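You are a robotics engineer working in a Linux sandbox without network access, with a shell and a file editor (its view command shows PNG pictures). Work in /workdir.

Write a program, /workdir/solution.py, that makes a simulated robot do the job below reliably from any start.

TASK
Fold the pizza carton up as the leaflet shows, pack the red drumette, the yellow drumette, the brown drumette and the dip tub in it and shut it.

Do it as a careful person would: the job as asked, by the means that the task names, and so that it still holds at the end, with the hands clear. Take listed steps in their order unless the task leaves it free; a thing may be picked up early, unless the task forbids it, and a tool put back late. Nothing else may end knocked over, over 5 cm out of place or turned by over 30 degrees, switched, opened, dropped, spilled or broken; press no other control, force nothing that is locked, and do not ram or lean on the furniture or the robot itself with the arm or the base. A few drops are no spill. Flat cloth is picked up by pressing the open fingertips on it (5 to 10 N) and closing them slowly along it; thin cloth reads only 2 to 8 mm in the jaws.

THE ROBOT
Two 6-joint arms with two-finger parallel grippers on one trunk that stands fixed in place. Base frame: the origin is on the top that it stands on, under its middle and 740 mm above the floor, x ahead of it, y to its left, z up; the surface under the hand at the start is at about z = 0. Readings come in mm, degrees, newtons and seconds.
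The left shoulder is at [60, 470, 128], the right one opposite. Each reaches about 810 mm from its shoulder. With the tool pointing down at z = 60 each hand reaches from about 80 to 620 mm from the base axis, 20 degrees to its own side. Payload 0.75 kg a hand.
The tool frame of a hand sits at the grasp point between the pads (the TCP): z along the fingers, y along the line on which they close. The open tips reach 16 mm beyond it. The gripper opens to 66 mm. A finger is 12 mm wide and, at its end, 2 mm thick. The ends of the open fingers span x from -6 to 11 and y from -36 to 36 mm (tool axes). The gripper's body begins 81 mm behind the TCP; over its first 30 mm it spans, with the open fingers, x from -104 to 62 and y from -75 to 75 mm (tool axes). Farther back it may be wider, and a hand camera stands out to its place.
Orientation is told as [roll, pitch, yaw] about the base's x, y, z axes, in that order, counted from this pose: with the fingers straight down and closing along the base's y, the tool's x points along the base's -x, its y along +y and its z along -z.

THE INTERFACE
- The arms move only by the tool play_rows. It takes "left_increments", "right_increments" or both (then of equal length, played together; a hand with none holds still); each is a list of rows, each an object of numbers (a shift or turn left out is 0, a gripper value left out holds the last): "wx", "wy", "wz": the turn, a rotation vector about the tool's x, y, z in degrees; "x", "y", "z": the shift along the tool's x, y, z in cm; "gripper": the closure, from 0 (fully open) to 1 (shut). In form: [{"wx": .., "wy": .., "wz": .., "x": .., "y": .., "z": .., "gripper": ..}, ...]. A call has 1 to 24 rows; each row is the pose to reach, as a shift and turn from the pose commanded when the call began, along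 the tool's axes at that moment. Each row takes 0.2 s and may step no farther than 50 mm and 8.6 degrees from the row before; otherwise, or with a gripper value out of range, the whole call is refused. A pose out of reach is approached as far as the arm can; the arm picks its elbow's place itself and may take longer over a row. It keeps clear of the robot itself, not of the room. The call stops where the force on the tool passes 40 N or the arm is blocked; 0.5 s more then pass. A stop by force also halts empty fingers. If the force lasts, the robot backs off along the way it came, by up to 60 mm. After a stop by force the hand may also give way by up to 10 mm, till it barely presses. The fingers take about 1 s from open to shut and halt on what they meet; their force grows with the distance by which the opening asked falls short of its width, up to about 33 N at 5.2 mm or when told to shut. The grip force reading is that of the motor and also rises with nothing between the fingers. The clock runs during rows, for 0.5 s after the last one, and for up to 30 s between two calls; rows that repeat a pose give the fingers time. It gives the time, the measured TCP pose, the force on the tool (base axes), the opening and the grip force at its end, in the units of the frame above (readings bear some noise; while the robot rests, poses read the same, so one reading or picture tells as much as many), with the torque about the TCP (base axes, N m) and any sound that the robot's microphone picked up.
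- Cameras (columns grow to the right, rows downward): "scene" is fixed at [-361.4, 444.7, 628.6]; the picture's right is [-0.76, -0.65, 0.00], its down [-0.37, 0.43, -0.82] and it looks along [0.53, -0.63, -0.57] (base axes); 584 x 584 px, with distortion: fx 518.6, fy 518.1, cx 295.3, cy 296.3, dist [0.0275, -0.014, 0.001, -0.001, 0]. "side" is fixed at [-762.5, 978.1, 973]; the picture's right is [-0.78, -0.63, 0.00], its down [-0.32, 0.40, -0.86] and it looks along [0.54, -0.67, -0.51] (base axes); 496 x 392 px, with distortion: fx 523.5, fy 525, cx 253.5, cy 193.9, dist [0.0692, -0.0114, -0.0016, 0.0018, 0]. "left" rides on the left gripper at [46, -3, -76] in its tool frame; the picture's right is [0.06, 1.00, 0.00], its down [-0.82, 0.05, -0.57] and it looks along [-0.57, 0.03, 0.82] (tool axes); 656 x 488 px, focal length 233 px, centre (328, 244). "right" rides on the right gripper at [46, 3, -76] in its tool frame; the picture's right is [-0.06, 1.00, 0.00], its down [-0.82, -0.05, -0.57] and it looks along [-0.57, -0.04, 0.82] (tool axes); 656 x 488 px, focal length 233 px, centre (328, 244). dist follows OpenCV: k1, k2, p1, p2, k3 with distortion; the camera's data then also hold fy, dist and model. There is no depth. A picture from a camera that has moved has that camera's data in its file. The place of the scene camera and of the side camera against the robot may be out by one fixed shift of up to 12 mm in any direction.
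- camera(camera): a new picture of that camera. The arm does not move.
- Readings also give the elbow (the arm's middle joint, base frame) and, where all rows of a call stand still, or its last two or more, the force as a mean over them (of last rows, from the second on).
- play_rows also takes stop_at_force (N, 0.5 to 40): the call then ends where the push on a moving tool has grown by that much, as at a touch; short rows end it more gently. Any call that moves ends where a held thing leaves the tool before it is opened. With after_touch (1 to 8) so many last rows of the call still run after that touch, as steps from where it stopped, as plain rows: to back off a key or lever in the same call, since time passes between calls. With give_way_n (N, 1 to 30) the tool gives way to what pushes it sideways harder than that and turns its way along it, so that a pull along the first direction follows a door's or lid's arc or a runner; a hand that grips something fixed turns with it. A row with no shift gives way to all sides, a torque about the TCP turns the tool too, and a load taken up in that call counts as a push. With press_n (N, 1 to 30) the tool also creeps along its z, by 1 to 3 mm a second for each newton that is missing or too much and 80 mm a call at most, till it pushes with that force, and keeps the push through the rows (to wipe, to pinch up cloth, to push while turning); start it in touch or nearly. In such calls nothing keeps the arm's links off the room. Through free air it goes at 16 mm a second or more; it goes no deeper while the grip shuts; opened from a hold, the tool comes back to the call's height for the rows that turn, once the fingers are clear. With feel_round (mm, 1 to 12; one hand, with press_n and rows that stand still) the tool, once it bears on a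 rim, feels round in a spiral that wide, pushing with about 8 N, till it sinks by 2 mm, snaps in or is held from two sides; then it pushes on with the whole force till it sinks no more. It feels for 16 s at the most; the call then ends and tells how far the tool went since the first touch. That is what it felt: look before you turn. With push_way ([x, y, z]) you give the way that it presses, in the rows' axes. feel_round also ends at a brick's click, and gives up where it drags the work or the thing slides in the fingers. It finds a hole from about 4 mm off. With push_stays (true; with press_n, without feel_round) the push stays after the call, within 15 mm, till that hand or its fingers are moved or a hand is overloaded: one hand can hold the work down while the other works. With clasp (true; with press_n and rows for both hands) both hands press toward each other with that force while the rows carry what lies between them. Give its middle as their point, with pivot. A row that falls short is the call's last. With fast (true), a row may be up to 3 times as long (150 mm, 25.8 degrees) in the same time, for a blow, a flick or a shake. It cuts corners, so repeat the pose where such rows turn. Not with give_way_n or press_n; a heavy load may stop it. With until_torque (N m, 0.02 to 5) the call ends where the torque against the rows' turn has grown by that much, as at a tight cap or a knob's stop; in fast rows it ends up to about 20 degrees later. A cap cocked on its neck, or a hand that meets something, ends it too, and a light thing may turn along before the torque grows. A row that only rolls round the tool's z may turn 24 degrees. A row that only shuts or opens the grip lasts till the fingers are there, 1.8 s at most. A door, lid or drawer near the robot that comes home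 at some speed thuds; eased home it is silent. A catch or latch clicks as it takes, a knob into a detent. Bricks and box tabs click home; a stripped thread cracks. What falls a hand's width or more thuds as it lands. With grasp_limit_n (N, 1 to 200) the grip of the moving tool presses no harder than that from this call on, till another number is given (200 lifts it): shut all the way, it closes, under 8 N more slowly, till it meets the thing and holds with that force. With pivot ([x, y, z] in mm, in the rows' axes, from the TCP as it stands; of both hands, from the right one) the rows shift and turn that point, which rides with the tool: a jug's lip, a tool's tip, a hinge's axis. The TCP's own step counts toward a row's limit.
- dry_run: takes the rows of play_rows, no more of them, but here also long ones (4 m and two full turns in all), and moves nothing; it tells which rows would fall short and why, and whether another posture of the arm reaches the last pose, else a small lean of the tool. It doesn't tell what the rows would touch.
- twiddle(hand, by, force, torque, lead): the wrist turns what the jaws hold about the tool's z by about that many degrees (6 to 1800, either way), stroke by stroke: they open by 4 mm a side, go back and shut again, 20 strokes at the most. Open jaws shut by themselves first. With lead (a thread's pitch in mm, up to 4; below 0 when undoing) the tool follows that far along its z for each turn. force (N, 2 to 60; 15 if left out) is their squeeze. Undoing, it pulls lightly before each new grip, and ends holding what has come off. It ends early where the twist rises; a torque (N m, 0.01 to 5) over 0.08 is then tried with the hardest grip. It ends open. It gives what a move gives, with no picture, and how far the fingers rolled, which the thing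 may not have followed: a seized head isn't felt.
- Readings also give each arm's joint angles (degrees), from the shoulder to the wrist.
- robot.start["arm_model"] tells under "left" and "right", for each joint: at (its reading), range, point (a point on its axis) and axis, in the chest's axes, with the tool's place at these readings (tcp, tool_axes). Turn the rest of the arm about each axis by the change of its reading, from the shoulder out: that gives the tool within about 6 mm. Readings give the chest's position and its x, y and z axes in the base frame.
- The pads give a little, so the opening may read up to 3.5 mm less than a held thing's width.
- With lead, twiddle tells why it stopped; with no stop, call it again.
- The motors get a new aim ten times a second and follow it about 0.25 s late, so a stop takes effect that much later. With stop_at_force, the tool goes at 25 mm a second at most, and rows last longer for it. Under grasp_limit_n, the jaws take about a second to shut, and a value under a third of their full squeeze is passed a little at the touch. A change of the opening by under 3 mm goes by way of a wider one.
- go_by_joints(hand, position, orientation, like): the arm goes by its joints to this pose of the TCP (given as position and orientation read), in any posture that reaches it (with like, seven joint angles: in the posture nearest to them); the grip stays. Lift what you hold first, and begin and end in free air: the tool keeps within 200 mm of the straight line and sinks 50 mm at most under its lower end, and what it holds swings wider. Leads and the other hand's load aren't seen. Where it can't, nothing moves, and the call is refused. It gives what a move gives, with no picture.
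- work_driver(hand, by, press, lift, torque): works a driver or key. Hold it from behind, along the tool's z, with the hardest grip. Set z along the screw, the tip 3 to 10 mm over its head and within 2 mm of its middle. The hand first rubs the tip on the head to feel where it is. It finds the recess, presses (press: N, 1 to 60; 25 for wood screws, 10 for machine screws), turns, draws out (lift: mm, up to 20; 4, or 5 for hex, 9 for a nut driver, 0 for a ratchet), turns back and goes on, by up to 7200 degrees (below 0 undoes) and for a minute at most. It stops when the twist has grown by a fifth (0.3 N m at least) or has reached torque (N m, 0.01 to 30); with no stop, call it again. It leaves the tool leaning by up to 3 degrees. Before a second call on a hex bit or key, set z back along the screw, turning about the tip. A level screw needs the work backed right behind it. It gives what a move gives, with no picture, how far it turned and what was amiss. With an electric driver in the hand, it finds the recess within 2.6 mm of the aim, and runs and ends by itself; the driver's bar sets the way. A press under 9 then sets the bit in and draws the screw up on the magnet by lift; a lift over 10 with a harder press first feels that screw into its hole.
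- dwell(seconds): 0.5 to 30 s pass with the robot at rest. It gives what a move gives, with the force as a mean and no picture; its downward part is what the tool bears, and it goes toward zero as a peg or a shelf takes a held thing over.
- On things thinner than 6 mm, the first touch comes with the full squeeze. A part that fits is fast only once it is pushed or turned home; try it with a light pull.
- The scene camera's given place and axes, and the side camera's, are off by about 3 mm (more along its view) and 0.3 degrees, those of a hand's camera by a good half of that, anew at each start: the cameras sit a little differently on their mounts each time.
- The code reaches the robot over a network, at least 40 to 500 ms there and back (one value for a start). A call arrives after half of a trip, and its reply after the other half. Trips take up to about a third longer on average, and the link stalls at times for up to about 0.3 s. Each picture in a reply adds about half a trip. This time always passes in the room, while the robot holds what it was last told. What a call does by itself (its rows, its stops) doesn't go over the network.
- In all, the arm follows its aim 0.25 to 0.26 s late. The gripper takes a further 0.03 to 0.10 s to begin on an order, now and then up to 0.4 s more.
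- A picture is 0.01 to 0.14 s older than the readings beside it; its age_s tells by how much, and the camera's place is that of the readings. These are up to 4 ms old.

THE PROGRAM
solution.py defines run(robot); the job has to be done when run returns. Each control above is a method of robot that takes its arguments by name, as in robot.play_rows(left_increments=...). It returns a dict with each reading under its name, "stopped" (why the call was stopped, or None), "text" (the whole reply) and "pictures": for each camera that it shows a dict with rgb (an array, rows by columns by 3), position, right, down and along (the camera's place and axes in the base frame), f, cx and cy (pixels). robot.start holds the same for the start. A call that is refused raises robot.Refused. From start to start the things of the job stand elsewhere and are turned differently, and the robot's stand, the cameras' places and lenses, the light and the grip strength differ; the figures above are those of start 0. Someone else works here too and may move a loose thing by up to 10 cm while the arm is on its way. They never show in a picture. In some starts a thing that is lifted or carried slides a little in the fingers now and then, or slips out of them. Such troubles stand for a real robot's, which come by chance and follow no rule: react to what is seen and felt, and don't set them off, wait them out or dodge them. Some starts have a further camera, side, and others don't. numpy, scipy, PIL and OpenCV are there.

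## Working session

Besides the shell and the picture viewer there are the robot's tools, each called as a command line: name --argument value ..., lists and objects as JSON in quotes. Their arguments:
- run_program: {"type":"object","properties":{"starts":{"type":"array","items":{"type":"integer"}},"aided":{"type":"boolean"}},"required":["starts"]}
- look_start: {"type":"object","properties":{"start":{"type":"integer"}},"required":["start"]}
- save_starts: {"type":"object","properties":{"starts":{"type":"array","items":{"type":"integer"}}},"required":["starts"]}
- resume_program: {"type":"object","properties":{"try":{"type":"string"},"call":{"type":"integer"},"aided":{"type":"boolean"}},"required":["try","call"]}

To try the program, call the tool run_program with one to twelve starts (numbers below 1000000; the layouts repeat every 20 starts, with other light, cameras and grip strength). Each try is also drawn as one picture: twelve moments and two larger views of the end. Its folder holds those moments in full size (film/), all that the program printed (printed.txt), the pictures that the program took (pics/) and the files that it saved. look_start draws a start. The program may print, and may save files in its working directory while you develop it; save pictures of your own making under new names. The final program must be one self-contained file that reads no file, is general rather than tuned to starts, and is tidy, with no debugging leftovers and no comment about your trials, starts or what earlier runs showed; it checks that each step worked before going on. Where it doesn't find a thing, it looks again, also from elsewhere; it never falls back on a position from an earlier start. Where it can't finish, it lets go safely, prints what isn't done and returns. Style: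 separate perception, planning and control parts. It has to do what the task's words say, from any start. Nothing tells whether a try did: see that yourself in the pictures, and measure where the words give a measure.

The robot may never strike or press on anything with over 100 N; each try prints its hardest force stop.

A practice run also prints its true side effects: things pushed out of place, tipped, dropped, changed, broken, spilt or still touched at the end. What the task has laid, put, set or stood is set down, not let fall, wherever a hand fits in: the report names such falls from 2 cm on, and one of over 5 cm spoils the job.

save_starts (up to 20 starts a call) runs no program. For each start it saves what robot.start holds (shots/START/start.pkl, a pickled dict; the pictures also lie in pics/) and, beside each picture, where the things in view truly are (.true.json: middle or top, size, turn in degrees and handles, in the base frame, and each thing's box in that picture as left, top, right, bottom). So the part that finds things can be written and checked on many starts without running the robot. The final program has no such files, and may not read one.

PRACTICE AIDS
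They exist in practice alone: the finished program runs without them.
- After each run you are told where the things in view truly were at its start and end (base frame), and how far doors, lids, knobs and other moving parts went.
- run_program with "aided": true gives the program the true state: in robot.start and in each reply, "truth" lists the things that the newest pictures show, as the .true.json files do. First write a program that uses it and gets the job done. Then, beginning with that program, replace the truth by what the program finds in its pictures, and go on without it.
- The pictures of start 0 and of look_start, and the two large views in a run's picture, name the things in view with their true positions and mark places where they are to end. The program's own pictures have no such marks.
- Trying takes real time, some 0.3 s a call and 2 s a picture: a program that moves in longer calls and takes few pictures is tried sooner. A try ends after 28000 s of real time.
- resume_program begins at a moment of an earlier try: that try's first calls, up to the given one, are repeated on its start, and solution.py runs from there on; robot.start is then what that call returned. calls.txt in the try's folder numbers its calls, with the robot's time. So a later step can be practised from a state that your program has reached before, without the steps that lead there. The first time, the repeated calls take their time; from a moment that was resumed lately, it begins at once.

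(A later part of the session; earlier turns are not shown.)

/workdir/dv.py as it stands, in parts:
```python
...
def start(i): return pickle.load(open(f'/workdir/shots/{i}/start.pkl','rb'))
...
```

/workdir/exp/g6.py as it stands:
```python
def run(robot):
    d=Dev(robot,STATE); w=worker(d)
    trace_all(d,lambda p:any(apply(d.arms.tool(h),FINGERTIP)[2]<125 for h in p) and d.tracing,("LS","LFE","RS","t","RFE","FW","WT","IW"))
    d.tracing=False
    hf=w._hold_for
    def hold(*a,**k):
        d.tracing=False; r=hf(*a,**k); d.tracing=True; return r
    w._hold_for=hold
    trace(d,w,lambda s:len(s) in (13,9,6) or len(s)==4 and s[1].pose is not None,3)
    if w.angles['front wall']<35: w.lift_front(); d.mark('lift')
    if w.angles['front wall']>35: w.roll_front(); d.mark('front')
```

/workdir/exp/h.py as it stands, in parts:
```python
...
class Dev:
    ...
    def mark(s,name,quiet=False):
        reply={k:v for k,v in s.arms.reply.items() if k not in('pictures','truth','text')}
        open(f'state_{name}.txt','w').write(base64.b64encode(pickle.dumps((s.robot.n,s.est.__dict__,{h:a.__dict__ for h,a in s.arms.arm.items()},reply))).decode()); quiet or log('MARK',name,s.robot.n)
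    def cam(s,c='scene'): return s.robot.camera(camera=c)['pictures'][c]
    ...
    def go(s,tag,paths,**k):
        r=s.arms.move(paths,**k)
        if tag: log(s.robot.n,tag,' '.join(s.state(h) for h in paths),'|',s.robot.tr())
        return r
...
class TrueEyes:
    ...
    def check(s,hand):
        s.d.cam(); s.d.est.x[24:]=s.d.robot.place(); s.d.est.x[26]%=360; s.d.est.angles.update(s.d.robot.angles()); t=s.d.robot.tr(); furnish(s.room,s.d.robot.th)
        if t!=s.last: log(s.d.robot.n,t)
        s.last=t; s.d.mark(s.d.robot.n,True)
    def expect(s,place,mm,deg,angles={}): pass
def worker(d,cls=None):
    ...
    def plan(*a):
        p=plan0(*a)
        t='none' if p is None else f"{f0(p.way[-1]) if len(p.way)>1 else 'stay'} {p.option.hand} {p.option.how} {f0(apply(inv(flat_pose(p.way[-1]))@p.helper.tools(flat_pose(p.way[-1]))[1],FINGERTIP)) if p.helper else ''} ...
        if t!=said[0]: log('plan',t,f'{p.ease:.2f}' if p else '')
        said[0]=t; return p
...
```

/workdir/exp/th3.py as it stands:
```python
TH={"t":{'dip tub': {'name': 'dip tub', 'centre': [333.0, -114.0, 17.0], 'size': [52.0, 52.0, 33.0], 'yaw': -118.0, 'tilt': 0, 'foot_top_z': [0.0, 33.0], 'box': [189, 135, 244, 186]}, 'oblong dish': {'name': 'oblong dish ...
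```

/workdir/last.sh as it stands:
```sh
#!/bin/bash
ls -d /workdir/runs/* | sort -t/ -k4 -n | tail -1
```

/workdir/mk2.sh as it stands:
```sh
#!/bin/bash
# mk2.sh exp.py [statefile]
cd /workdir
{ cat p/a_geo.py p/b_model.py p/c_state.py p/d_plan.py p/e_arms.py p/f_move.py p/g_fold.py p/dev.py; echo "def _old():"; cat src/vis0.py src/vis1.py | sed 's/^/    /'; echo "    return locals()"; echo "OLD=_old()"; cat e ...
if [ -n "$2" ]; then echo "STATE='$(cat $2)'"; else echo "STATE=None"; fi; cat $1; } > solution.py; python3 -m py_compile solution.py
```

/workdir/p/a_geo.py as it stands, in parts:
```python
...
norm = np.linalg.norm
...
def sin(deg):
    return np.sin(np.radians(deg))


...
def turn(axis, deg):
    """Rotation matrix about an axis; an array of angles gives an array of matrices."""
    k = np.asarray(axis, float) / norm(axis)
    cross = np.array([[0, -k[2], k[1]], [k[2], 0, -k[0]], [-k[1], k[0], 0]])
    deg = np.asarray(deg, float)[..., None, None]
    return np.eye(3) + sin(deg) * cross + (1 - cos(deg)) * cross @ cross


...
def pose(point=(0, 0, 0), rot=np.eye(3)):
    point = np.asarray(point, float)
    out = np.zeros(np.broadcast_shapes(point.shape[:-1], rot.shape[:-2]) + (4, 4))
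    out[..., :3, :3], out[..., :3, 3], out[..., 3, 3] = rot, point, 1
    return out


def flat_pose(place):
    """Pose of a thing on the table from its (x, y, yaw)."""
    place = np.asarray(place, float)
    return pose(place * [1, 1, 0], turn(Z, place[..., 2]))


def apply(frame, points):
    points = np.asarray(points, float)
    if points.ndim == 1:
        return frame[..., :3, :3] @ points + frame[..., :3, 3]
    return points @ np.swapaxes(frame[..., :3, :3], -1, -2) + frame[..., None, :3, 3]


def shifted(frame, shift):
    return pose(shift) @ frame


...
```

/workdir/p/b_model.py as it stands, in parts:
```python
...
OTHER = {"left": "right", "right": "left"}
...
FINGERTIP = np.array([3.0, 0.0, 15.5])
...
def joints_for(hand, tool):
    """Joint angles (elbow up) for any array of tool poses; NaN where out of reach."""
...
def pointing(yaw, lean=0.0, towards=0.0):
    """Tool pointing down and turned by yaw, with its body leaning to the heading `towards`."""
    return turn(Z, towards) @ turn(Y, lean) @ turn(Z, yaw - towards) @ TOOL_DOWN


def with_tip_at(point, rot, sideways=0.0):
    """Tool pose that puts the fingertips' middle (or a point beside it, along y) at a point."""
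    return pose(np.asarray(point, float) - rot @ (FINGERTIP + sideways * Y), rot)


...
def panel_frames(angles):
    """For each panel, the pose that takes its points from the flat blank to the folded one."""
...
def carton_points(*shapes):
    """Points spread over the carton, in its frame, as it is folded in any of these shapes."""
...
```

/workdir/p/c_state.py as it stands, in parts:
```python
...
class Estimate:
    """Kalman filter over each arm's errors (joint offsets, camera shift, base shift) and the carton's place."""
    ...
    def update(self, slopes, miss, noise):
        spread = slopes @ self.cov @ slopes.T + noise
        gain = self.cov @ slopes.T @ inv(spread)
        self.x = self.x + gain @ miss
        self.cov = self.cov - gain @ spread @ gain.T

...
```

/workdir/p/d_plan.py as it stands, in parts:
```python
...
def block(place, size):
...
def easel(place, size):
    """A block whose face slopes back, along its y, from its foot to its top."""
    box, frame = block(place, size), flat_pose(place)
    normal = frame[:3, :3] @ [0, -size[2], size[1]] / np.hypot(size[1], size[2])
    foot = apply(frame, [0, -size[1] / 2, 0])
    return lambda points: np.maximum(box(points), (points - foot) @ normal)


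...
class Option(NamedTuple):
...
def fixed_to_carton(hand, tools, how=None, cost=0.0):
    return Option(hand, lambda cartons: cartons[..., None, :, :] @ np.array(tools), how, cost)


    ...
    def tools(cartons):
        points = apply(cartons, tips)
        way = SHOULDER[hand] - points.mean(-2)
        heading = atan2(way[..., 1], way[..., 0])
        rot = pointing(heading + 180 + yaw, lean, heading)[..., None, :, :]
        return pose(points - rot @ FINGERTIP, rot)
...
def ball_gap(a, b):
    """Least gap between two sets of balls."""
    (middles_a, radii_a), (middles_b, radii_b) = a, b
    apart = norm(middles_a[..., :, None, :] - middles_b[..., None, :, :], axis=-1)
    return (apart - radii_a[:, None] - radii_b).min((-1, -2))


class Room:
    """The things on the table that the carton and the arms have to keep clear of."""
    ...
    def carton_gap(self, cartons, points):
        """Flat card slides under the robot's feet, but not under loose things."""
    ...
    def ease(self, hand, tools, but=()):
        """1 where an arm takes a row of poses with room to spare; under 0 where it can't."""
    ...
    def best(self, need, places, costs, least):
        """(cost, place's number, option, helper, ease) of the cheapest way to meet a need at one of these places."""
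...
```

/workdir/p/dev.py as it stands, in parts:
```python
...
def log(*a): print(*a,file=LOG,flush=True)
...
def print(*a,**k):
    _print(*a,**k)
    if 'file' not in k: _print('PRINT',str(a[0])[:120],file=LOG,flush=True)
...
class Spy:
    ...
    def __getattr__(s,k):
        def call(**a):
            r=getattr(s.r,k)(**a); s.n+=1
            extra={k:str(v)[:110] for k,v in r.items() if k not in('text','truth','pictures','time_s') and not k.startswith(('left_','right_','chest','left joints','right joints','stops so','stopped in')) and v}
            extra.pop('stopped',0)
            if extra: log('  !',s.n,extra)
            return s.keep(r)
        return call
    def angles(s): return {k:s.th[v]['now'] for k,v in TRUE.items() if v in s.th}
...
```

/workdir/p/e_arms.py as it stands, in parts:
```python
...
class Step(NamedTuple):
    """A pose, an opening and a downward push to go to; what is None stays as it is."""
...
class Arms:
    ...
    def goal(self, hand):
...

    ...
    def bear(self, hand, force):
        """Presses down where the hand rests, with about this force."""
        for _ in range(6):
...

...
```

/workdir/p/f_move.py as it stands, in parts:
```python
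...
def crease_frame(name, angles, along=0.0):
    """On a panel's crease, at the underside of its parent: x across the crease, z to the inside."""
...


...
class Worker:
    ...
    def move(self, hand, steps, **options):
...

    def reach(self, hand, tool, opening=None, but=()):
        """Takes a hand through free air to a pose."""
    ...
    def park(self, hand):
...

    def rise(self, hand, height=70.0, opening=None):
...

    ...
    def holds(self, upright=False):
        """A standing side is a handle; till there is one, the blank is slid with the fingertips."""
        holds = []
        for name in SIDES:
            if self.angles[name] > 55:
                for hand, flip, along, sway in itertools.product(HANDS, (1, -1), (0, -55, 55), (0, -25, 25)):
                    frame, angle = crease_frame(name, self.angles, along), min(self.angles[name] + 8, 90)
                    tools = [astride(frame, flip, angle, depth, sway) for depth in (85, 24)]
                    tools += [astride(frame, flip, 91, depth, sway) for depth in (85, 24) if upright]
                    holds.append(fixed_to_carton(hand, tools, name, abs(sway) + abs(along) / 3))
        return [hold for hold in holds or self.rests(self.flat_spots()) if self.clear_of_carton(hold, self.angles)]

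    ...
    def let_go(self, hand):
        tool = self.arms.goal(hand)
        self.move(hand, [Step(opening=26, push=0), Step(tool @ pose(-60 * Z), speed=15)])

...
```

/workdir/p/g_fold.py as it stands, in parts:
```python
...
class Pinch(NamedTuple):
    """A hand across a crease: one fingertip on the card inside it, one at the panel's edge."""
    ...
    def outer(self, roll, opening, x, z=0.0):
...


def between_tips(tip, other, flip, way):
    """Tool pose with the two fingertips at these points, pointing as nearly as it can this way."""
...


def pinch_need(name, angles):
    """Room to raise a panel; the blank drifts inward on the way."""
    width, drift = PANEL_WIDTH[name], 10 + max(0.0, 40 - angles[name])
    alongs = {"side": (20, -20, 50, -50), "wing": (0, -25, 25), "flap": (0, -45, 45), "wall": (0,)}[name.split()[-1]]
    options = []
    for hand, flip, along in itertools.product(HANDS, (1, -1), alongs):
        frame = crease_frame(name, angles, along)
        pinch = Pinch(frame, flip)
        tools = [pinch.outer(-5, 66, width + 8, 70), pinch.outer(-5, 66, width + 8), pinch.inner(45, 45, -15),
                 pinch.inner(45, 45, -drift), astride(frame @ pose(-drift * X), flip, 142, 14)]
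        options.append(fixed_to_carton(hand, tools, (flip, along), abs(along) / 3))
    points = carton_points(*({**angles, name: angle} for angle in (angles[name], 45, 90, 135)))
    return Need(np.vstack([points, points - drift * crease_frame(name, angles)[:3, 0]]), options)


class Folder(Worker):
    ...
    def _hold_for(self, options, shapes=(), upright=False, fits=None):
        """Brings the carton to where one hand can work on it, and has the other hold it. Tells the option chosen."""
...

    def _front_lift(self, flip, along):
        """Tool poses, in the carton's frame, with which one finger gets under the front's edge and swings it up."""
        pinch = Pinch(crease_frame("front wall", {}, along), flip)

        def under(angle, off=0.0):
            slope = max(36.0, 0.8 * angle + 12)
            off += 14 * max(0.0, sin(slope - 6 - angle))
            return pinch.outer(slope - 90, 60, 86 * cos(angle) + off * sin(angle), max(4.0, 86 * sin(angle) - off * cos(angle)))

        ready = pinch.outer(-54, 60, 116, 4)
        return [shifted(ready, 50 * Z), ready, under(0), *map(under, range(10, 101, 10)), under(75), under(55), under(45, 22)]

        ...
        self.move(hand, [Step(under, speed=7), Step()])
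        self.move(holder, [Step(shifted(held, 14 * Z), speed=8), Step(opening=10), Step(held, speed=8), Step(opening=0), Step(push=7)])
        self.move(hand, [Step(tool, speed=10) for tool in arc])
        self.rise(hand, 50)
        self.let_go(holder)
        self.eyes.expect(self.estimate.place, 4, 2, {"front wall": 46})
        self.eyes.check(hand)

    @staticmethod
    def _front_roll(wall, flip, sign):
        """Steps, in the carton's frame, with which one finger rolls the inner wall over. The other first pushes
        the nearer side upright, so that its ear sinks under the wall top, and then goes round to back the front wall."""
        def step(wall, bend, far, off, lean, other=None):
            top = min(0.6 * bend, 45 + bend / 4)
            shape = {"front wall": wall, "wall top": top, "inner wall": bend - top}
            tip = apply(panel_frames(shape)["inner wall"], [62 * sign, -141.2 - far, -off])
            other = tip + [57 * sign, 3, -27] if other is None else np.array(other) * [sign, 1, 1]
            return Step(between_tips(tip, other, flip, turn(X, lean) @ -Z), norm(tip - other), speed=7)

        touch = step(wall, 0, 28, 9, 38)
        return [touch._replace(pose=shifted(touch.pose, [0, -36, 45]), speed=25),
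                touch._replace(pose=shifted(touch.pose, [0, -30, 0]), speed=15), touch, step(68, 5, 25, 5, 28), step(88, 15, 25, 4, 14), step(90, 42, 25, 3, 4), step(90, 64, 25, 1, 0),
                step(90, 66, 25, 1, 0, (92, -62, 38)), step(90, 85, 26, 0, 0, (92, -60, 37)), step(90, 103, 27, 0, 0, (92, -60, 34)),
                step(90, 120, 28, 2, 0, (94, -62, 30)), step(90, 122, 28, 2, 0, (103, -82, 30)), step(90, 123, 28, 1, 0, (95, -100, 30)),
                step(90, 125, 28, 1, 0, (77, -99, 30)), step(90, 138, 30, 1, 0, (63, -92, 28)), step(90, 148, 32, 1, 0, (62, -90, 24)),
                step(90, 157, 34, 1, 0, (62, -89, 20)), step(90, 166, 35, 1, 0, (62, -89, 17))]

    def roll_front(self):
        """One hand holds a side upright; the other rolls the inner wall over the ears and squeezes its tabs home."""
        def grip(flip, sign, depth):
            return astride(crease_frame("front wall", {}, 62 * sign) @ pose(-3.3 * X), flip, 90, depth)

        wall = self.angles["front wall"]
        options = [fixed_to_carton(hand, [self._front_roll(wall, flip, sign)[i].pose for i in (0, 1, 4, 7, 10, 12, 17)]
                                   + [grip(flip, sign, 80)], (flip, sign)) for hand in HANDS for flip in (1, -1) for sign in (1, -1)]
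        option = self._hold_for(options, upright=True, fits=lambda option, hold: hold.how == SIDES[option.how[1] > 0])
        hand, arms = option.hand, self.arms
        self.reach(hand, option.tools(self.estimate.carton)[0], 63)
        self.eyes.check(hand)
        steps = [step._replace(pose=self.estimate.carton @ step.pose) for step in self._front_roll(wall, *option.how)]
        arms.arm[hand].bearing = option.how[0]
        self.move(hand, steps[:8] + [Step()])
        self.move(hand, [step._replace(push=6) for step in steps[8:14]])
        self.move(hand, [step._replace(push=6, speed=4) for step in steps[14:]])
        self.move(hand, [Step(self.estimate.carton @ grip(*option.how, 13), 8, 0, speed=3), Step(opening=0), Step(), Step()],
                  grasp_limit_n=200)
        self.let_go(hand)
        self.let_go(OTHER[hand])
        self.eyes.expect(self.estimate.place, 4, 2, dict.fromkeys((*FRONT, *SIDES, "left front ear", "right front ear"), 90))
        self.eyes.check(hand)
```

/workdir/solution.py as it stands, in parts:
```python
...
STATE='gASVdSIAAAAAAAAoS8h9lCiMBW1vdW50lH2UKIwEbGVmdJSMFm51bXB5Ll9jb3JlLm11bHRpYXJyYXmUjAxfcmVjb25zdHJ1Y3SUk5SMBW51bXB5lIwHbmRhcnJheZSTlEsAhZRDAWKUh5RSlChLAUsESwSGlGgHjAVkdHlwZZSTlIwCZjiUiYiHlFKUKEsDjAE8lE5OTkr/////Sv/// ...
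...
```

```bash
cd /workdir && python3 - <<'E'
s=open('p/g_fold.py').read()
a=s.index('    def _front_lift'); b=s.index('    def roll_front')
s=s[:a]+'''    @staticmethod
    def _front_lift(flip, along):
        """Tool poses, in the carton's frame, with which one finger gets under the front's edge, swings the front
        wall up and then creases the wall top."""
        def under(wall, bend=0.0, off=0.0):
            slope = np.clip(0.8 * wall + 0.25 * bend + 12, 36, 100)
            _, y, z = front_point(wall, bend, 33, off + 12 * max(0.0, sin(slope - 6 - wall - bend)))
            return pinch.outer(slope - 90, 60, -86.5 - y, max(4.0, z))

        pinch = Pinch(crease_frame("front wall", {}, along), flip)
        ready = pinch.outer(-54, 60, 116, 4)
        return [shifted(ready, 50 * Z), ready, *(under(wall, min(wall / 2, 14)) for wall in range(0, 91, 10)),
                *(under(93, bend) for bend in (35, 55, 72, 86)), under(88, 60), under(65, 42), under(46, 36, 22)]

    def lift_front(self):
        """One hand holds the carton and tips it for a moment, so that the other gets a finger under the front."""
        options = [fixed_to_carton(hand, np.array(self._front_lift(flip, along))[[0, 1, 2, 6, 11, 15, 18]], (flip, along))
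                   for hand in HANDS for flip in (1, -1) for along in (0, -18, 18)]
        option = self._hold_for(options, [{"front wall": 45}], upright=True)
        hand, holder = option.hand, OTHER[option.hand]
        self.reach(hand, option.tools(self.estimate.carton)[0], 60)
        self.eyes.check(hand)
        above, ready, under, *arc = self.estimate.carton @ np.array(self._front_lift(*option.how))
        held = self.arms.goal(holder)
        self.arms.move({hand: [Step(above), Step(ready, speed=10)], holder: [Step(shifted(held, 28 * Z), push=0, speed=8)]})
        self.move(hand, [Step(under, speed=7), Step()])
        self.move(holder, [Step(shifted(held, 14 * Z), speed=8), Step(opening=10), Step(held, speed=8), Step(opening=0), Step(push=12)])
        self.move(hand, [Step(tool, speed=10) for tool in arc])
        self.rise(hand, 50)
        self.let_go(holder)
        self.eyes.expect(self.estimate.place, 6, 3, {"front wall": 46, "wall top": 33})
        self.eyes.check(hand)

    def _front_roll(self, flip, sign):
        """Steps, in the carton's frame, with which one finger rolls the inner wall over. The other first pushes
        the nearer side upright, so that its ear sinks under the wall top, and then goes round to back the front wall."""
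        def step(wall, bend, far, off, lean, other=None):
            tip = front_point(wall, bend, far, off) + 62 * sign * X
            other = tip + [57 * sign, 3, -27] if other is None else np.array(other) * [sign, 1, 1]
            return Step(between_tips(tip, other, flip, turn(X, lean) @ -Z), norm(tip - other), speed=7)

        wall, bend = self.angles["front wall"], self.slope("inner wall")
        touch = step(wall, bend, 18, 6, np.clip(70 - 0.6 * (wall + bend), 14, 38))
        return [touch._replace(pose=shifted(touch.pose, [0, -30, 50]), speed=25),
                touch._replace(pose=shifted(touch.pose, [0, -24, 0]), speed=15), touch,
                step(65, bend + 10, 16, 3, 14), step(78, 56, 16, 2, 6), step(89, 68, 18, 1, 0),
                step(89, 70, 19, 1, 0, (92, -62, 38)), step(90, 85, 24, 0, 0, (92, -60, 37)), step(90, 103, 27, 0, 0, (92, -60, 34)),
                step(90, 120, 28, 2, 0, (94, -62, 30)), step(90, 122, 28, 2, 0, (103, -82, 30)), step(90, 123, 28, 1, 0, (95, -100, 30)),
                step(90, 125, 28, 1, 0, (77, -99, 30)), step(90, 138, 30, 1, 0, (63, -92, 28)), step(90, 148, 32, 1, 0, (62, -90, 24)),
                step(90, 157, 34, 1, 0, (62, -89, 20)), step(90, 166, 35, 1, 0, (62, -89, 17))]

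'''+s[b:]
s=s.replace('''        wall = self.angles["front wall"]
''','').replace("self._front_roll(wall, ","self._front_roll(").replace("(0, 1, 4, 7, 10, 12, 17)","(0, 1, 4, 6, 9, 11, 16)")
s=s.replace("steps[:8]","steps[:7]").replace("steps[8:14]","steps[7:13]").replace("steps[14:]","steps[13:]")
s=s.replace('''def pinch_need(''','''def front_point(wall, bend, far, off):
    """The point so far along the inner wall and so far off its outer face. The wall top's crease gives first."""
    top = min(bend - min(bend / 2, 12), 88)
    return apply(panel_frames({"front wall": wall, "wall top": top, "inner wall": bend - top})["inner wall"], [0, -141.2 - far, -off])


def pinch_need(''')
open('p/g_fold.py','w').write(s)
E
sed -i 's/len(s) in (13,9,6)/len(s) in (16,8,6)/' exp/g6.py; ./mk2.sh exp/g6.py runs/061*/state_180.txt
```

```text
(no output)
```

resume_program --try "061_start3" --call 180 --aided true

```text
start 3: the program crashed; ended at 352 s after 1 calls; force stops 0; side effects: none; picture: runs/063_start3/film.png
truly, at the start (base frame, mm): pizza carton middle [135.0, -239.0, 2.0], turned 179.0 degrees; red drumette middle [171.0, 93.0, 18.0], turned 101.0 degrees; pizza carton inside top [135.0, -241.0, 3.0], turned 179.0 degrees; yellow drumette middle [231.0, 108.0, 19.0], turned -77.0 degrees; brown drumette middle [290.0, 124.0, 18.0], turned 109.0 degrees; dip tub middle [333.0, -114.0, 17.0], turned -118.0 degrees; oblong dish middle [231.0, 108.0, 6.0], turned 105.0 degrees; pizza carton left front ear middle [252.0, -128.0, 2.0], turned to -0.0 degrees (shut 90.0, open 0.0); pizza carton inner wall middle [137.0, -74.0, 2.0], turned to 0.0 degrees (shut 90.0, open 0.0); pizza carton wall top middle [136.0, -101.0, 2.0], turned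 to -0.0 degrees (shut 90.0, open 0.0); pizza carton front wall middle [136.0, -129.0, 2.0], turned to -0.0 degrees (shut 90.0, open 0.0); pizza carton left side middle [251.0, -240.0, 2.0], turned to 0.0 degrees (shut 90.0, open 0.0); leaflet middle [551.0, -169.0, 133.0], turned -110.0 degrees; pizza carton left back ear middle [249.0, -351.0, 2.0], turned to 0.0 degrees (shut 90.0, open 0.0); pizza carton right front ear middle [21.0, -126.0, 2.0], turned to -0.0 degrees (shut 90.0, open 0.0); pizza carton back wall middle [134.0, -350.0, 2.0], turned to -0.0 degrees (shut 90.0, open 0.0)
truly, at the end (base frame, mm): pizza carton middle [128.0, -228.0, 2.0], turned 62.0 degrees; red drumette middle [171.0, 93.0, 18.0], turned 101.0 degrees; pizza carton inside top [127.0, -227.0, 3.0], turned 62.0 degrees; yellow drumette middle [231.0, 108.0, 19.0], turned -77.0 degrees; brown drumette middle [290.0, 124.0, 18.0], turned 109.0 degrees; dip tub middle [410.0, -199.0, 17.0], turned -18.0 degrees; pizza carton right side middle [175.0, -140.0, 24.0], turned to 69.9 degrees (shut 90.0, open 0.0); pizza carton right front ear middle [243.0, -206.0, 34.0], turned to 74.8 degrees (shut 90.0, open 0.0); pizza carton right back ear middle [78.0, -88.0, 24.0], turned to -0.3 degrees (shut 90.0, open 0.0); pizza carton back wall middle [30.0, -176.0, 2.0], turned to -0.0 degrees (shut 90.0, open 0.0); pizza carton front wall middle [226.0, -280.0, 2.0], turned to 0.1 degrees (shut 90.0, open 0.0); pizza carton wall top middle [250.0, -293.0, 2.0], turned to -0.1 degrees (shut 90.0, open 0.0); pizza carton left front ear middle [176.0, -339.0, 34.0], turned to 67.7 degrees (shut 90.0, open 0.0); pizza carton left side middle [81.0, -317.0, 24.0], turned to 67.3 degrees (shut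 90.0, open 0.0); pizza carton inner wall middle [274.0, -306.0, 2.0], turned to -0.0 degrees (shut 90.0, open 0.0); pizza carton right lid wing middle [-16.0, -32.0, 2.0], turned to 0.3 degrees (shut 90.0, open 0.0)
truly, parts that move: pizza carton left front ear turns from 90 (shut) to 0 (open) degrees: -0 at the start, -0 to 67.9 on the way, 67.7 at the end; pizza carton inner wall turns from 90 (shut) to 0 (open) degrees: 0 at the start, 0 to 0 on the way, -0 at the end; pizza carton wall top turns from 90 (shut) to 0 (open) degrees: -0 at the start, -0.1 to -0 on the way, -0.1 at the end; pizza carton front wall turns from 90 (shut) to 0 (open) degrees: -0 at the start, -0 to 0.2 on the way, 0.1 at the end; pizza carton left side turns from 90 (shut) to 0 (open) degrees: 0 at the start, 0 to 67.3 on the way, 67.3 at the end; pizza carton left back ear turns from 90 (shut) to 0 (open) degrees: 0 at the start, 0 to 0 on the way, 0 at the end; pizza carton right front ear turns from 90 (shut) to 0 (open) degrees: -0 at the start, -0 to 74.9 on the way, 74.8 at the end; pizza carton back wall turns from 90 (shut) to 0 (open) degrees: -0 at the start, -0.3 to 0.1 on the way, -0 at the end
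Traceback (most recent call last):
  File "solution.py", line 1483, in run
    if w.angles['front wall']<35: w.lift_front(); d.mark('lift')
                                  ~~~~~~~~~~~~^^
  File "solution.py", line 1131, in lift_front
    option = self._hold_for(options, [{"front wall": 45}], upright=True)
  File "solution.py", line 1480, in hold
    d.tracing=False; r=hf(*a,**k); d.tracing=True; return r
                       ~~^^^^^^^^
  File "solution.py", line 1081, in _hold_for
    plan = self.prepare(Need(carton_points(self.angles, *({**self.angles, **shape} for shape in shapes)), options,
  File "solution.py", line 933, in prepare
    raise Trouble("there is no room for the next step")
<run_path>.Trouble: there is no room for the next step
```

```bash
cd /workdir && cat $(./last.sh)/log.txt
```

```text
181 C[128 -228 2] y62 LS67 RS70 LFE68 RFE75
plan none 
```

```bash
cd /workdir && cat > off.py <<'E'
# offline: exec parts, make a worker without robot
import json,pickle,numpy as np,glob
def load():
    src=''.join(open(f).read() for f in sorted(glob.glob('/workdir/p/[a-z]_*.py')))
    g={}; exec(compile(src,'parts','exec'),g); return g
G=load(); globals().update({k:v for k,v in G.items() if not k.startswith('__')})
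class Got(Exception): pass
def fake(place,angles,start=3,cls=None):
    st=pickle.load(open(f'/workdir/shots/{start}/start.pkl','rb'))
    est=Estimate(st); est.x[24:]=place; est.angles.update(angles)
    class A: estimate=est
    room=Room(); w=(cls or Folder)(A,None,room)
    th={}
    for f in glob.glob(f'/workdir/shots/{start}/pics/*.true.json'):
        t=json.load(open(f)); t=t if isinstance(t,list) else t['things']; th.update({x['name']:x for x in t})
    for n,t in th.items():
        pl=[*t.get('centre',[0,0])[:2],t.get('yaw',0)]
        if n=='leaflet': room.things[n]=easel(pl,t['size'])
        if n=='oblong dish': room.things[n]=block(pl,(125,200,34))
    def prepare(need): raise Got(need)
    w.prepare=prepare; w.th=th
    return w
def need_of(f):
    try: f()
    except Got as g: return g.args[0]
def survey(w,need):
    P=np.array([(x,y,a) for x in range(40,341,30) for y in range(-330,151,30) for a in range(0,360,20)],float); C=flat_pose(P)
    ok=w.room.carton_gap(C,need.points)>8; P,C=P[ok],C[ok]; print('places',len(P))
    for o in need.options:
        e=w.room.ease(o.hand,o.tools(C)); 
        print(o.hand,o.how,(e>.5).sum(),P[e>.5].mean(0).round() if (e>.5).any() else '', end='; ')
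        if need.helpers and (e>.5).any():
            n=np.argmax(e); print('apart',max(ball_gap(G['_balls'](o,C[n]),G['_balls'](h,C[n])) if h.hand!=o.hand and np.isfinite(joints_for(h.hand,h.tools(C[n]))).all() else -99 for h in need.helpers).__round__(),end='')
        print()
    print(w.room.best(need,P,np.zeros(len(P)),.3) is not None)
E
python3 - <<'E'
from off import *
w=fake((128,-228,62),{'left side':67,'right side':70,'left front ear':68,'right front ear':75})
need=need_of(w.lift_front); survey(w,need)
for T in np.array(w._front_lift(1,0)): print(apply(T,FINGERTIP-30*Y).round(),T[:3,2].round(2),end=' | ')
E
```

```text
places 191
left (1, 0) 0 ; 
left (1, -18) 0 ; 
left (1, 18) 0 ; 
left (-1, 0) 0 ; 
left (-1, -18) 0 ; 
left (-1, 18) 0 ; 
right (1, 0) 33 [ 121. -193.   59.]; apart -99
right (1, -18) 36 [ 125. -194.   57.]; apart -99
right (1, 18) 33 [ 125. -199.   64.]; apart -99
right (-1, 0) 4 [ 228. -292.  175.]; apart -99
right (-1, -18) 3 [ 260. -320.  200.]; apart -99
right (-1, 18) 4 [ 228. -292.  175.]; apart -99
False
[   0. -202.   54.] [-0.    0.81 -0.59] | [   0. -202.    4.] [-0.    0.81 -0.59] | [   0. -174.    4.] [-0.    0.81 -0.59] | [   0. -173.   15.] [-0.    0.81 -0.59] | [   0. -167.   36.] [-0.    0.81 -0.59] | [   0. -158.   51.] [-0.    0.77 -0.64] | [   0. -148.   63.] [-0.    0.68 -0.74] | [   0. -137.   73.] [-0.    0.57 -0.82] | [   0. -124.   81.] [-0.    0.45 -0.89] | [   0. -109.   86.] [-0.    0.32 -0.95] | [  0. -94.  88.] [-0.    0.18 -0.98] | [ -0. -79.  89.] [-0.    0.04 -1.  ] | [ -0. -62.  82.] [ 0.   -0.09 -1.  ] | [ -0. -52.  73.] [ 0.   -0.17 -0.98] | [ -0. -47.  62.] [ 0.   -0.17 -0.98] | [ -0. -44.  53.] [ 0.   -0.17 -0.98] | [ -0. -56.  73.] [ 0.   -0.13 -0.99] | [  0. -98.  84.] [-0.    0.27 -0.96] | [   0. -150.   72.]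 [-0.    0.53 -0.85] | 
```

```bash
cd /workdir && python3 - <<'E'
s=open('p/g_fold.py').read()
s=s.replace("np.clip(0.8 * wall + 0.25 * bend + 12, 36, 100)","np.clip(0.8 * wall + 0.25 * bend + 12, 52, 100)")
s=s.replace("front_point(wall, bend, 33, off + 12 * max(0.0, sin(slope - 6 - wall - bend)))","front_point(wall, bend, 34, off + 12 * max(0.0, sin(slope - 6 - wall - bend)))")
s=s.replace("pinch.outer(-54, 60, 116, 4)","pinch.outer(-38, 60, 116, 4)")
open('p/g_fold.py','w').write(s)
s=open('p/f_move.py').read()
s=s.replace("(0, -25, 25)","(0, -20, 20, -40, 40)").replace("(85, 24)","(76, 24)").replace("pose(-60 * Z), speed=15","pose(-52 * Z), speed=15")
open('p/f_move.py','w').write(s)
E
python3 - <<'E'
from off import *
w=fake((128,-228,62),{'left side':67,'right side':70,'left front ear':68,'right front ear':75})
need=need_of(w.lift_front); survey(w,need)
import time; t=time.time(); p=w.room.plan(need,w.estimate.place,carton_points(w.angles),True); print(time.time()-t,p and (p.way[-1],p.option.hand,p.ease))
E
```

```text
places 191
left (1, 0) 0 ; 
left (1, -18) 0 ; 
left (1, 18) 0 ; 
left (-1, 0) 0 ; 
left (-1, -18) 0 ; 
left (-1, 18) 0 ; 
right (1, 0) 61 [ 136. -200.   80.]; apart -32
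right (1, -18) 63 [ 138. -202.   81.]; apart -22
right (1, 18) 59 [ 140. -201.   83.]; apart -26
right (-1, 0) 25 [ 179. -232.  146.]; apart -9
right (-1, -18) 23 [ 178. -236.  146.]; apart 8
right (-1, 18) 25 [ 180. -236.  147.]; apart -21
True
43.99073147773743 (array([ 173., -228.,   42.]), 'right', np.float64(0.6092853998957106))
```

```bash
cd /workdir && ./mk2.sh exp/g6.py runs/061*/state_180.txt
```

```text
(no output)
```

resume_program --try "061_start3" --call 180 --aided true

```text
start 3: the program ran to its end; ended at 529 s after 64 calls; force stops 0; side effects: wing box inner is still touched; picture: runs/064_start3/film.png
truly, at the start (base frame, mm): pizza carton middle [135.0, -239.0, 2.0], turned 179.0 degrees; red drumette middle [171.0, 93.0, 18.0], turned 101.0 degrees; pizza carton inside top [135.0, -241.0, 3.0], turned 179.0 degrees; yellow drumette middle [231.0, 108.0, 19.0], turned -77.0 degrees; brown drumette middle [290.0, 124.0, 18.0], turned 109.0 degrees; dip tub middle [333.0, -114.0, 17.0], turned -118.0 degrees; oblong dish middle [231.0, 108.0, 6.0], turned 105.0 degrees; pizza carton left front ear middle [252.0, -128.0, 2.0], turned to -0.0 degrees (shut 90.0, open 0.0); pizza carton inner wall middle [137.0, -74.0, 2.0], turned to 0.0 degrees (shut 90.0, open 0.0); pizza carton wall top middle [136.0, -101.0, 2.0], turned to -0.0 degrees (shut 90.0, open 0.0); pizza carton front wall middle [136.0, -129.0, 2.0], turned to -0.0 degrees (shut 90.0, open 0.0); pizza carton left side middle [251.0, -240.0, 2.0], turned to 0.0 degrees (shut 90.0, open 0.0); leaflet middle [551.0, -169.0, 133.0], turned -110.0 degrees; pizza carton left back ear middle [249.0, -351.0, 2.0], turned to 0.0 degrees (shut 90.0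, open 0.0); pizza carton right front ear middle [21.0, -126.0, 2.0], turned to -0.0 degrees (shut 90.0, open 0.0); pizza carton back wall middle [134.0, -350.0, 2.0], turned to -0.0 degrees (shut 90.0, open 0.0)
truly, at the end (base frame, mm): pizza carton middle [118.0, -111.0, 2.0], turned 53.0 degrees; red drumette middle [171.0, 93.0, 18.0], turned 101.0 degrees; pizza carton inside top [117.0, -110.0, 3.0], turned 53.0 degrees; yellow drumette middle [231.0, 108.0, 19.0], turned -77.0 degrees; brown drumette middle [290.0, 124.0, 18.0], turned 109.0 degrees; dip tub middle [410.0, -199.0, 17.0], turned -18.0 degrees; pizza carton left front ear middle [147.0, -217.0, 30.0], turned to 83.2 degrees (shut 90.0, open 0.0); pizza carton right side middle [176.0, -34.0, 25.0], turned to 79.5 degrees (shut 90.0, open 0.0); pizza carton inner wall middle [183.0, -160.0, 58.0], turned to 36.3 degrees (shut 90.0, open 0.0); pizza carton wall top middle [202.0, -174.0, 48.0], turned to 59.7 degrees (shut 90.0, open 0.0); pizza carton front wall middle [196.0, -169.0, 23.0], turned to 64.2 degrees (shut 90.0, open 0.0); pizza carton left side middle [60.0, -187.0, 25.0], turned to 79.5 degrees (shut 90.0, open 0.0); pizza carton right front ear middle [228.0, -109.0, 30.0], turned to 83.2 degrees (shut 90.0, open 0.0); pizza carton right back ear middle [89.0, 33.0, 25.0], turned to -0.3 degrees (shut 90.0, open 0.0); pizza carton back wall middle [30.0, -44.0, 2.0], turned to 0.0 degrees (shut 90.0, open 0.0); oblong dish middle [231.0, 108.0, 6.0], turned 105.0 degrees
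truly, parts that move: pizza carton left front ear turns from 90 (shut) to 0 (open) degrees: -0 at the start, -0 to 116.1 on the way, 83.2 at the end; pizza carton inner wall turns from 90 (shut) to 0 (open) degrees: 0 at the start, 0 to 70.2 on the way, 36.3 at the end; pizza carton wall top turns from 90 (shut) to 0 (open) degrees: -0 at the start, -0.1 to 99.1 on the way, 59.7 at the end; pizza carton front wall turns from 90 (shut) to 0 (open) degrees: -0 at the start, -0 to 90.6 on the way, 64.2 at the end; pizza carton left side turns from 90 (shut) to 0 (open) degrees: 0 at the start, 0 to 92 on the way, 79.5 at the end; pizza carton left back ear turns from 90 (shut) to 0 (open) degrees: 0 at the start, -0.3 to 0 on the way, -0.3 at the end; pizza carton right front ear turns from 90 (shut) to 0 (open) degrees: -0 at the start, -0 to 90.2 on the way, 83.2 at the end; pizza carton back wall turns from 90 (shut) to 0 (open) degrees: -0 at the start, -0.1 to 0.5 on the way, 0 at the end
```

```bash
cd /workdir && cat $(./last.sh)/log.txt
```

```text
181 C[128 -228 2] y62 LS67 RS70 LFE68 RFE75
plan [173 -228 42] right (1, -18) [97 55 25] 0.61
191 C[173 -228 2] y42 LS67 RS70 LFE68 RFE75
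plan stay right (1, -18) [97 55 25] 0.61
196 C[173 -228 2] y42 LS67 RS70 RFE75
200 R[-17 -180 73] e[0 -1 0] F[-0 -0 2] o60.3 g0 p0 | RS91 LFE68 RFE75
201 C[170 -230 2] y42 RS91 LFE68 RFE75
202 R[-18 -180 23] e[0 -1 1] F[1 -0 3] o60.3 g0 p0 L[94 55 52] e[-0 1 -1] F[1 -0 -3] o2.0 g29 p0 | t7 RS84 LFE68 RFE75
203 R[-18 -153 21] e[0 -1 -1] F[3 -3 -2] o59.9 g0 p0 | t8 RS83 LFE68 RFE75
204 L[92 54 26] e[-2 0 0] F[-5 -7 15] o2.0 g29 p12 | RS90 LFE68 RFE75 FW4 WT2
205 R[-19 -138 68] e[-0 -2 -2] F[-0 -2 -5] o60.2 g1 p0 | RS87 LFE68 RFE76 FW22 WT12 IW10
206 R[-17 -99 94] e[1 -2 -1] F[4 -4 0] o60.1 g1 p0 | LS66 RS89 LFE70 RFE87 FW53 WT10 IW9
207 R[-18 -51 91] e[-0 -2 1] F[-4 -2 -0] o60.1 g1 p0 | LS64 RS90 LFE87 RFE89 FW85 WT8 IW7
208 R[-16 -17 61] e[2 -1 3] F[-1 -1 9] o60.4 g0 p0 | LS70 RS90 LFE116 RFE90 FW91 WT54 IW13
209 R[-19 -70 91] e[-1 -1 -1] F[-0 -0 -3] o60.2 g0 p0 | LS70 RS90 LFE78 RFE88 FW62 WT33 IW2
210 R[-18 -125 89] e[-0 -0 0] F[-3 2 -2] o59.9 g0 p0 | RS90 LFE69 RFE87 FW46 WT29
212 L[94 87 65] e[1 -1 -0] F[-3 -5 -2] o25.9 g0 p0 | RS70 LFE69 RFE75 FW46 WT29
213 C[162 -227 2] y42 RS70 LFE69 RFE75 FW46 WT29
MARK lift 213
plan [117 -107 52] right (-1, -1) [97 -0 25] 1.00
217 C[162 -227 2] y42 LS70 RS70 LFE69 RFE75 FW46 WT29
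222 C[118 -108 2] y52 LS70 RS70 LFE68 RFE75 FW45 WT29
plan stay right (-1, -1) [97 0 25] 1.00
232 R[-90 -164 95] e[0 -1 0] F[3 -3 -0] o62.6 g0 p0 | LS70 RS91 LFE68 RFE88 FW44 WT29
233 C[118 -109 2] y52 LS70 RS91 LFE68 RFE88 FW44 WT29
234 R[-91 -135 42] e[-0 -1 -0] F[4 -2 -0] o62.6 g0 p0 | LS70 RS91 LFE68 RFE88 FW45 WT29
235 R[-90 -68 50] e[0 -3 1] F[-3 -8 2] o63.1 g0 p0 | LS68 RS91 LFE113 RFE90 FW91 WT54 IW6
236 R[-77 -64 51] e[-0 -1 1] F[-3 -3 6] o39.4 g2 p0 | LS92 RS91 LFE90 RFE90 FW90 WT57 IW7
237 R[-78 -58 37] e[-1 -0 2] F[-6 -2 11] o35.2 g1 p6 | LS92 RS91 LFE90 RFE90 FW91 WT99 IW16
238 R[-70 -77 34] e[-1 1 1] F[-4 -1 7] o46.7 g1 p6 | LS92 RS91 LFE90 RFE90 FW90 WT99 IW21
239 R[-63 -75 20] e[-1 1 -0] F[-3 0 7] o25.3 g2 p6 | LS91 RS91 LFE90 RFE90 FW90 WT99 IW54
240 R[-63 -77 19] e[-1 2 2] F[-2 2 18] o22.2 g9 p6 | LS91 RS91 LFE90 RFE90 FW90 WT98 IW58
241 R[-63 -79 19] e[-1 4 4] F[-2 5 9] o19.0 g26 p0 | LS89 RS91 LFE90 RFE90 FW89 WT91 IW70
242 R[-63 -83 65] e[-1 -0 -1] F[0 -0 -2] o26.0 g0 p0 | LS80 RS90 LFE84 RFE88 FW65 WT60 IW36
243 L[90 2 77] e[-1 1 -1] F[0 0 -3] o25.9 g0 p0 | LS80 RS80 LFE83 RFE83 FW64 WT60 IW36
244 C[118 -111 2] y53 LS80 RS80 LFE83 RFE83 FW64 WT60 IW36
MARK front 244
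```

```bash
cd /workdir && python3 - <<'E'
s=open('p/g_fold.py').read()
s=s.replace('''step(90, 138, 30, 1, 0, (63, -92, 28)), step(90, 148, 32, 1, 0, (62, -90, 24)),
                step(90, 157, 34, 1, 0, (62, -89, 20)), step(90, 166, 35, 1, 0, (62, -89, 17))]''','''step(90, 135, 33, 1, 0, (63, -93, 26)), step(90, 144, 38, 1, 0, (62, -91, 20)),
                step(90, 152, 42, 1, 0, (62, -91, 15)), step(90, 160, 44, 1, 0, (62, -92, 12))]''')
s=s.replace("@ pose(-3.3 * X), flip, 90, depth)","@ pose(-1.5 * X), flip, 100 if depth < 20 else 90, depth)").replace("grip(*option.how, 13)","grip(*option.how, 8)")
open('p/g_fold.py','w').write(s)
E
sed -i 's/or len(s)==4 and s\[1\].pose is not None,3)/or len(s)==4 and s[1].pose is not None,2)/; s/len(s) in (16,8,6) or/len(s)==99 or/' exp/g6.py; ./mk2.sh exp/g6.py runs/064*/state_222.txt
```

```text
(no output)
```

resume_program --try "064_start3" --call 222 --aided true

```text
start 3: the program ran to its end; ended at 536 s after 21 calls; force stops 0; side effects: none; picture: runs/065_start3/film.png
truly, at the start (base frame, mm): pizza carton middle [135.0, -239.0, 2.0], turned 179.0 degrees; red drumette middle [171.0, 93.0, 18.0], turned 101.0 degrees; pizza carton inside top [135.0, -241.0, 3.0], turned 179.0 degrees; yellow drumette middle [231.0, 108.0, 19.0], turned -77.0 degrees; brown drumette middle [290.0, 124.0, 18.0], turned 109.0 degrees; dip tub middle [333.0, -114.0, 17.0], turned -118.0 degrees; oblong dish middle [231.0, 108.0, 6.0], turned 105.0 degrees; pizza carton left front ear middle [252.0, -128.0, 2.0], turned to -0.0 degrees (shut 90.0, open 0.0); pizza carton inner wall middle [137.0, -74.0, 2.0], turned to 0.0 degrees (shut 90.0, open 0.0); pizza carton wall top middle [136.0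, -101.0, 2.0], turned to -0.0 degrees (shut 90.0, open 0.0); pizza carton front wall middle [136.0, -129.0, 2.0], turned to -0.0 degrees (shut 90.0, open 0.0); pizza carton left side middle [251.0, -240.0, 2.0], turned to 0.0 degrees (shut 90.0, open 0.0); leaflet middle [551.0, -169.0, 133.0], turned -110.0 degrees; pizza carton left back ear middle [249.0, -351.0, 2.0], turned to 0.0 degrees (shut 90.0, open 0.0); pizza carton right front ear middle [21.0, -126.0, 2.0], turned to -0.0 degrees (shut 90.0, open 0.0); pizza carton back wall middle [134.0, -350.0, 2.0], turned to -0.0 degrees (shut 90.0, open 0.0)
truly, at the end (base frame, mm): pizza carton middle [118.0, -111.0, 2.0], turned 52.0 degrees; red drumette middle [171.0, 93.0, 18.0], turned 101.0 degrees; pizza carton inside top [117.0, -110.0, 3.0], turned 52.0 degrees; yellow drumette middle [231.0, 108.0, 19.0], turned -77.0 degrees; brown drumette middle [290.0, 124.0, 18.0], turned 109.0 degrees; dip tub middle [410.0, -199.0, 17.0], turned -18.0 degrees; pizza carton left front ear middle [145.0, -211.0, 26.0], turned to 89.6 degrees (shut 90.0, open 0.0); pizza carton right side middle [174.0, -39.0, 26.0], turned to 91.0 degrees (shut 90.0, open 0.0); pizza carton wall top middle [184.0, -162.0, 50.0], turned to 75.7 degrees (shut 90.0, open 0.0); pizza carton inner wall middle [181.0, -160.0, 28.0], turned to 103.2 degrees (shut 90.0, open 0.0); pizza carton front wall middle [187.0, -164.0, 26.0], turned to 89.6 degrees (shut 90.0, open 0.0); pizza carton left side middle [62.0, -183.0, 26.0], turned to 88.5 degrees (shut 90.0, open 0.0); pizza carton right front ear middle [222.0, -113.0, 25.0], turned to 89.6 degrees (shut 90.0, open 0.0); pizza carton right back ear middle [88.0, 29.0, 25.0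], turned to -0.3 degrees (shut 90.0, open 0.0); pizza carton back wall middle [31.0, -42.0, 2.0], turned to 0.1 degrees (shut 90.0, open 0.0); oblong dish middle [231.0, 108.0, 6.0], turned 105.0 degrees
truly, parts that move: pizza carton left front ear turns from 90 (shut) to 0 (open) degrees: -0 at the start, -0 to 114.7 on the way, 89.6 at the end; pizza carton inner wall turns from 90 (shut) to 0 (open) degrees: 0 at the start, 0 to 110.2 on the way, 103.2 at the end; pizza carton wall top turns from 90 (shut) to 0 (open) degrees: -0 at the start, -0.1 to 97.4 on the way, 75.7 at the end; pizza carton front wall turns from 90 (shut) to 0 (open) degrees: -0 at the start, -0 to 90.6 on the way, 89.6 at the end; pizza carton left side turns from 90 (shut) to 0 (open) degrees: 0 at the start, 0 to 92 on the way, 88.5 at the end; pizza carton left back ear turns from 90 (shut) to 0 (open) degrees: 0 at the start, -0.3 to 0 on the way, -0.3 at the end; pizza carton right front ear turns from 90 (shut) to 0 (open) degrees: -0 at the start, -0 to 90.1 on the way, 89.6 at the end; pizza carton back wall turns from 90 (shut) to 0 (open) degrees: -0 at the start, -0.3 to 1.8 on the way, 0.1 at the end
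```

```bash
cd /workdir && cat $(./last.sh)/log.txt
```

```text
223 C[119 -110 2] y52 LS70 RS70 LFE68 RFE75 FW45 WT28
plan stay right (-1, -1) [97 -0 25] 1.00
233 R[-91 -164 94] e[-1 -0 0] F[4 -2 -0] o62.8 g0 p0 | LS70 RS91 LFE68 RFE88 FW44 WT28
234 C[119 -111 2] y52 LS70 RS91 LFE68 RFE88 FW44 WT28
236 R[-77 -64 51] e[-0 -1 1] F[-5 -3 7] o39.6 g2 p0 | LS92 RS91 LFE90 RFE90 FW90 WT57 IW8
237 R[-72 -77 31] e[-2 0 -2] F[-4 -0 2] o46.6 g1 p6 | LS90 RS91 LFE90 RFE90 FW88 WT95 IW34
238 R[-63 -72 19] e[-1 1 -1] F[-5 0 3] o36.3 g2 p6 | LS90 RS91 LFE90 RFE90 FW88 WT97 IW44
239 R[-63 -76 10] e[-1 1 -1] F[-3 2 2] o29.7 g1 p6 | LS90 RS91 LFE90 RFE90 FW89 WT97 IW59
240 R[-63 -84 11] e[-1 -0 2] F[-9 -6 5] o10.7 g26 p0 | LS89 RS91 LFE90 RFE90 FW90 WT70 IW110
241 R[-63 -75 60] e[-1 -0 -1] F[1 -1 -4] o25.8 g0 p0 | LS88 RS91 LFE90 RFE90 FW90 WT75 IW104
242 L[91 1 77] e[-1 1 -0] F[0 0 -3] o25.9 g0 p0 | LS88 RS91 LFE90 RFE90 FW90 WT76 IW103
243 C[118 -111 2] y52 LS88 RS91 LFE90 RFE90 FW90 WT76 IW103
MARK front 243
```

```bash
cd /workdir && tail -8 runs/065*/calls.txt | cut -c1-200; grep -il click runs/065*/* 2>/dev/null; python3 - <<'E'
s=open('p/dev.py').read()
s=s.replace("            extra.pop('stopped',0)\n","            extra.pop('stopped',0)\n            extra.update({'T':l[:120] for l in r.get('text','').splitlines() if any(w in l.lower() for w in ('click','thud','sound','heard','crack'))})\n")
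open('p/dev.py','w').write(s)
E
cat > exp/g7.py <<'E'
def run(robot):
    d=Dev(robot,STATE); w=worker(d)
    log({k:str(v)[:80] for k,v in robot.start.items() if not k.startswith(('left_','right_'))})
    C=d.est.carton
    w.park('left')
    w.reach('right',C@with_tip_at((0,10,70),turn(X,-35)@pointing(-90)),66); d.cam('right')
    # press the top of the wall
    for x in (30,):
        w.reach('right',C@with_tip_at((x,-83,90),pointing(0)),0)
        d.arms.arm['right'].bearing=0
        d.go('a',{'right':[Step(C@with_tip_at((x,-83,56),pointing(0)),speed=10),Step(C@with_tip_at((x,-83,51),pointing(0)),push=8,speed=3),Step()]})
        for f in (15,25,32):
            d.arms.bear('right',f); d.go('b',{'right':[Step()]})
        w.rise('right')
    w.eyes.check('right'); d.mark('pressed')
E
./mk2.sh exp/g7.py runs/065*/state_front.txt
```

```text
236 521.2 s play_rows
237 525.5 s play_rows
238 527.3 s play_rows
239 529.2 s play_rows
240 531.5 s play_rows
241 534.1 s play_rows
242 535.8 s play_rows
243 535.9 s camera
```

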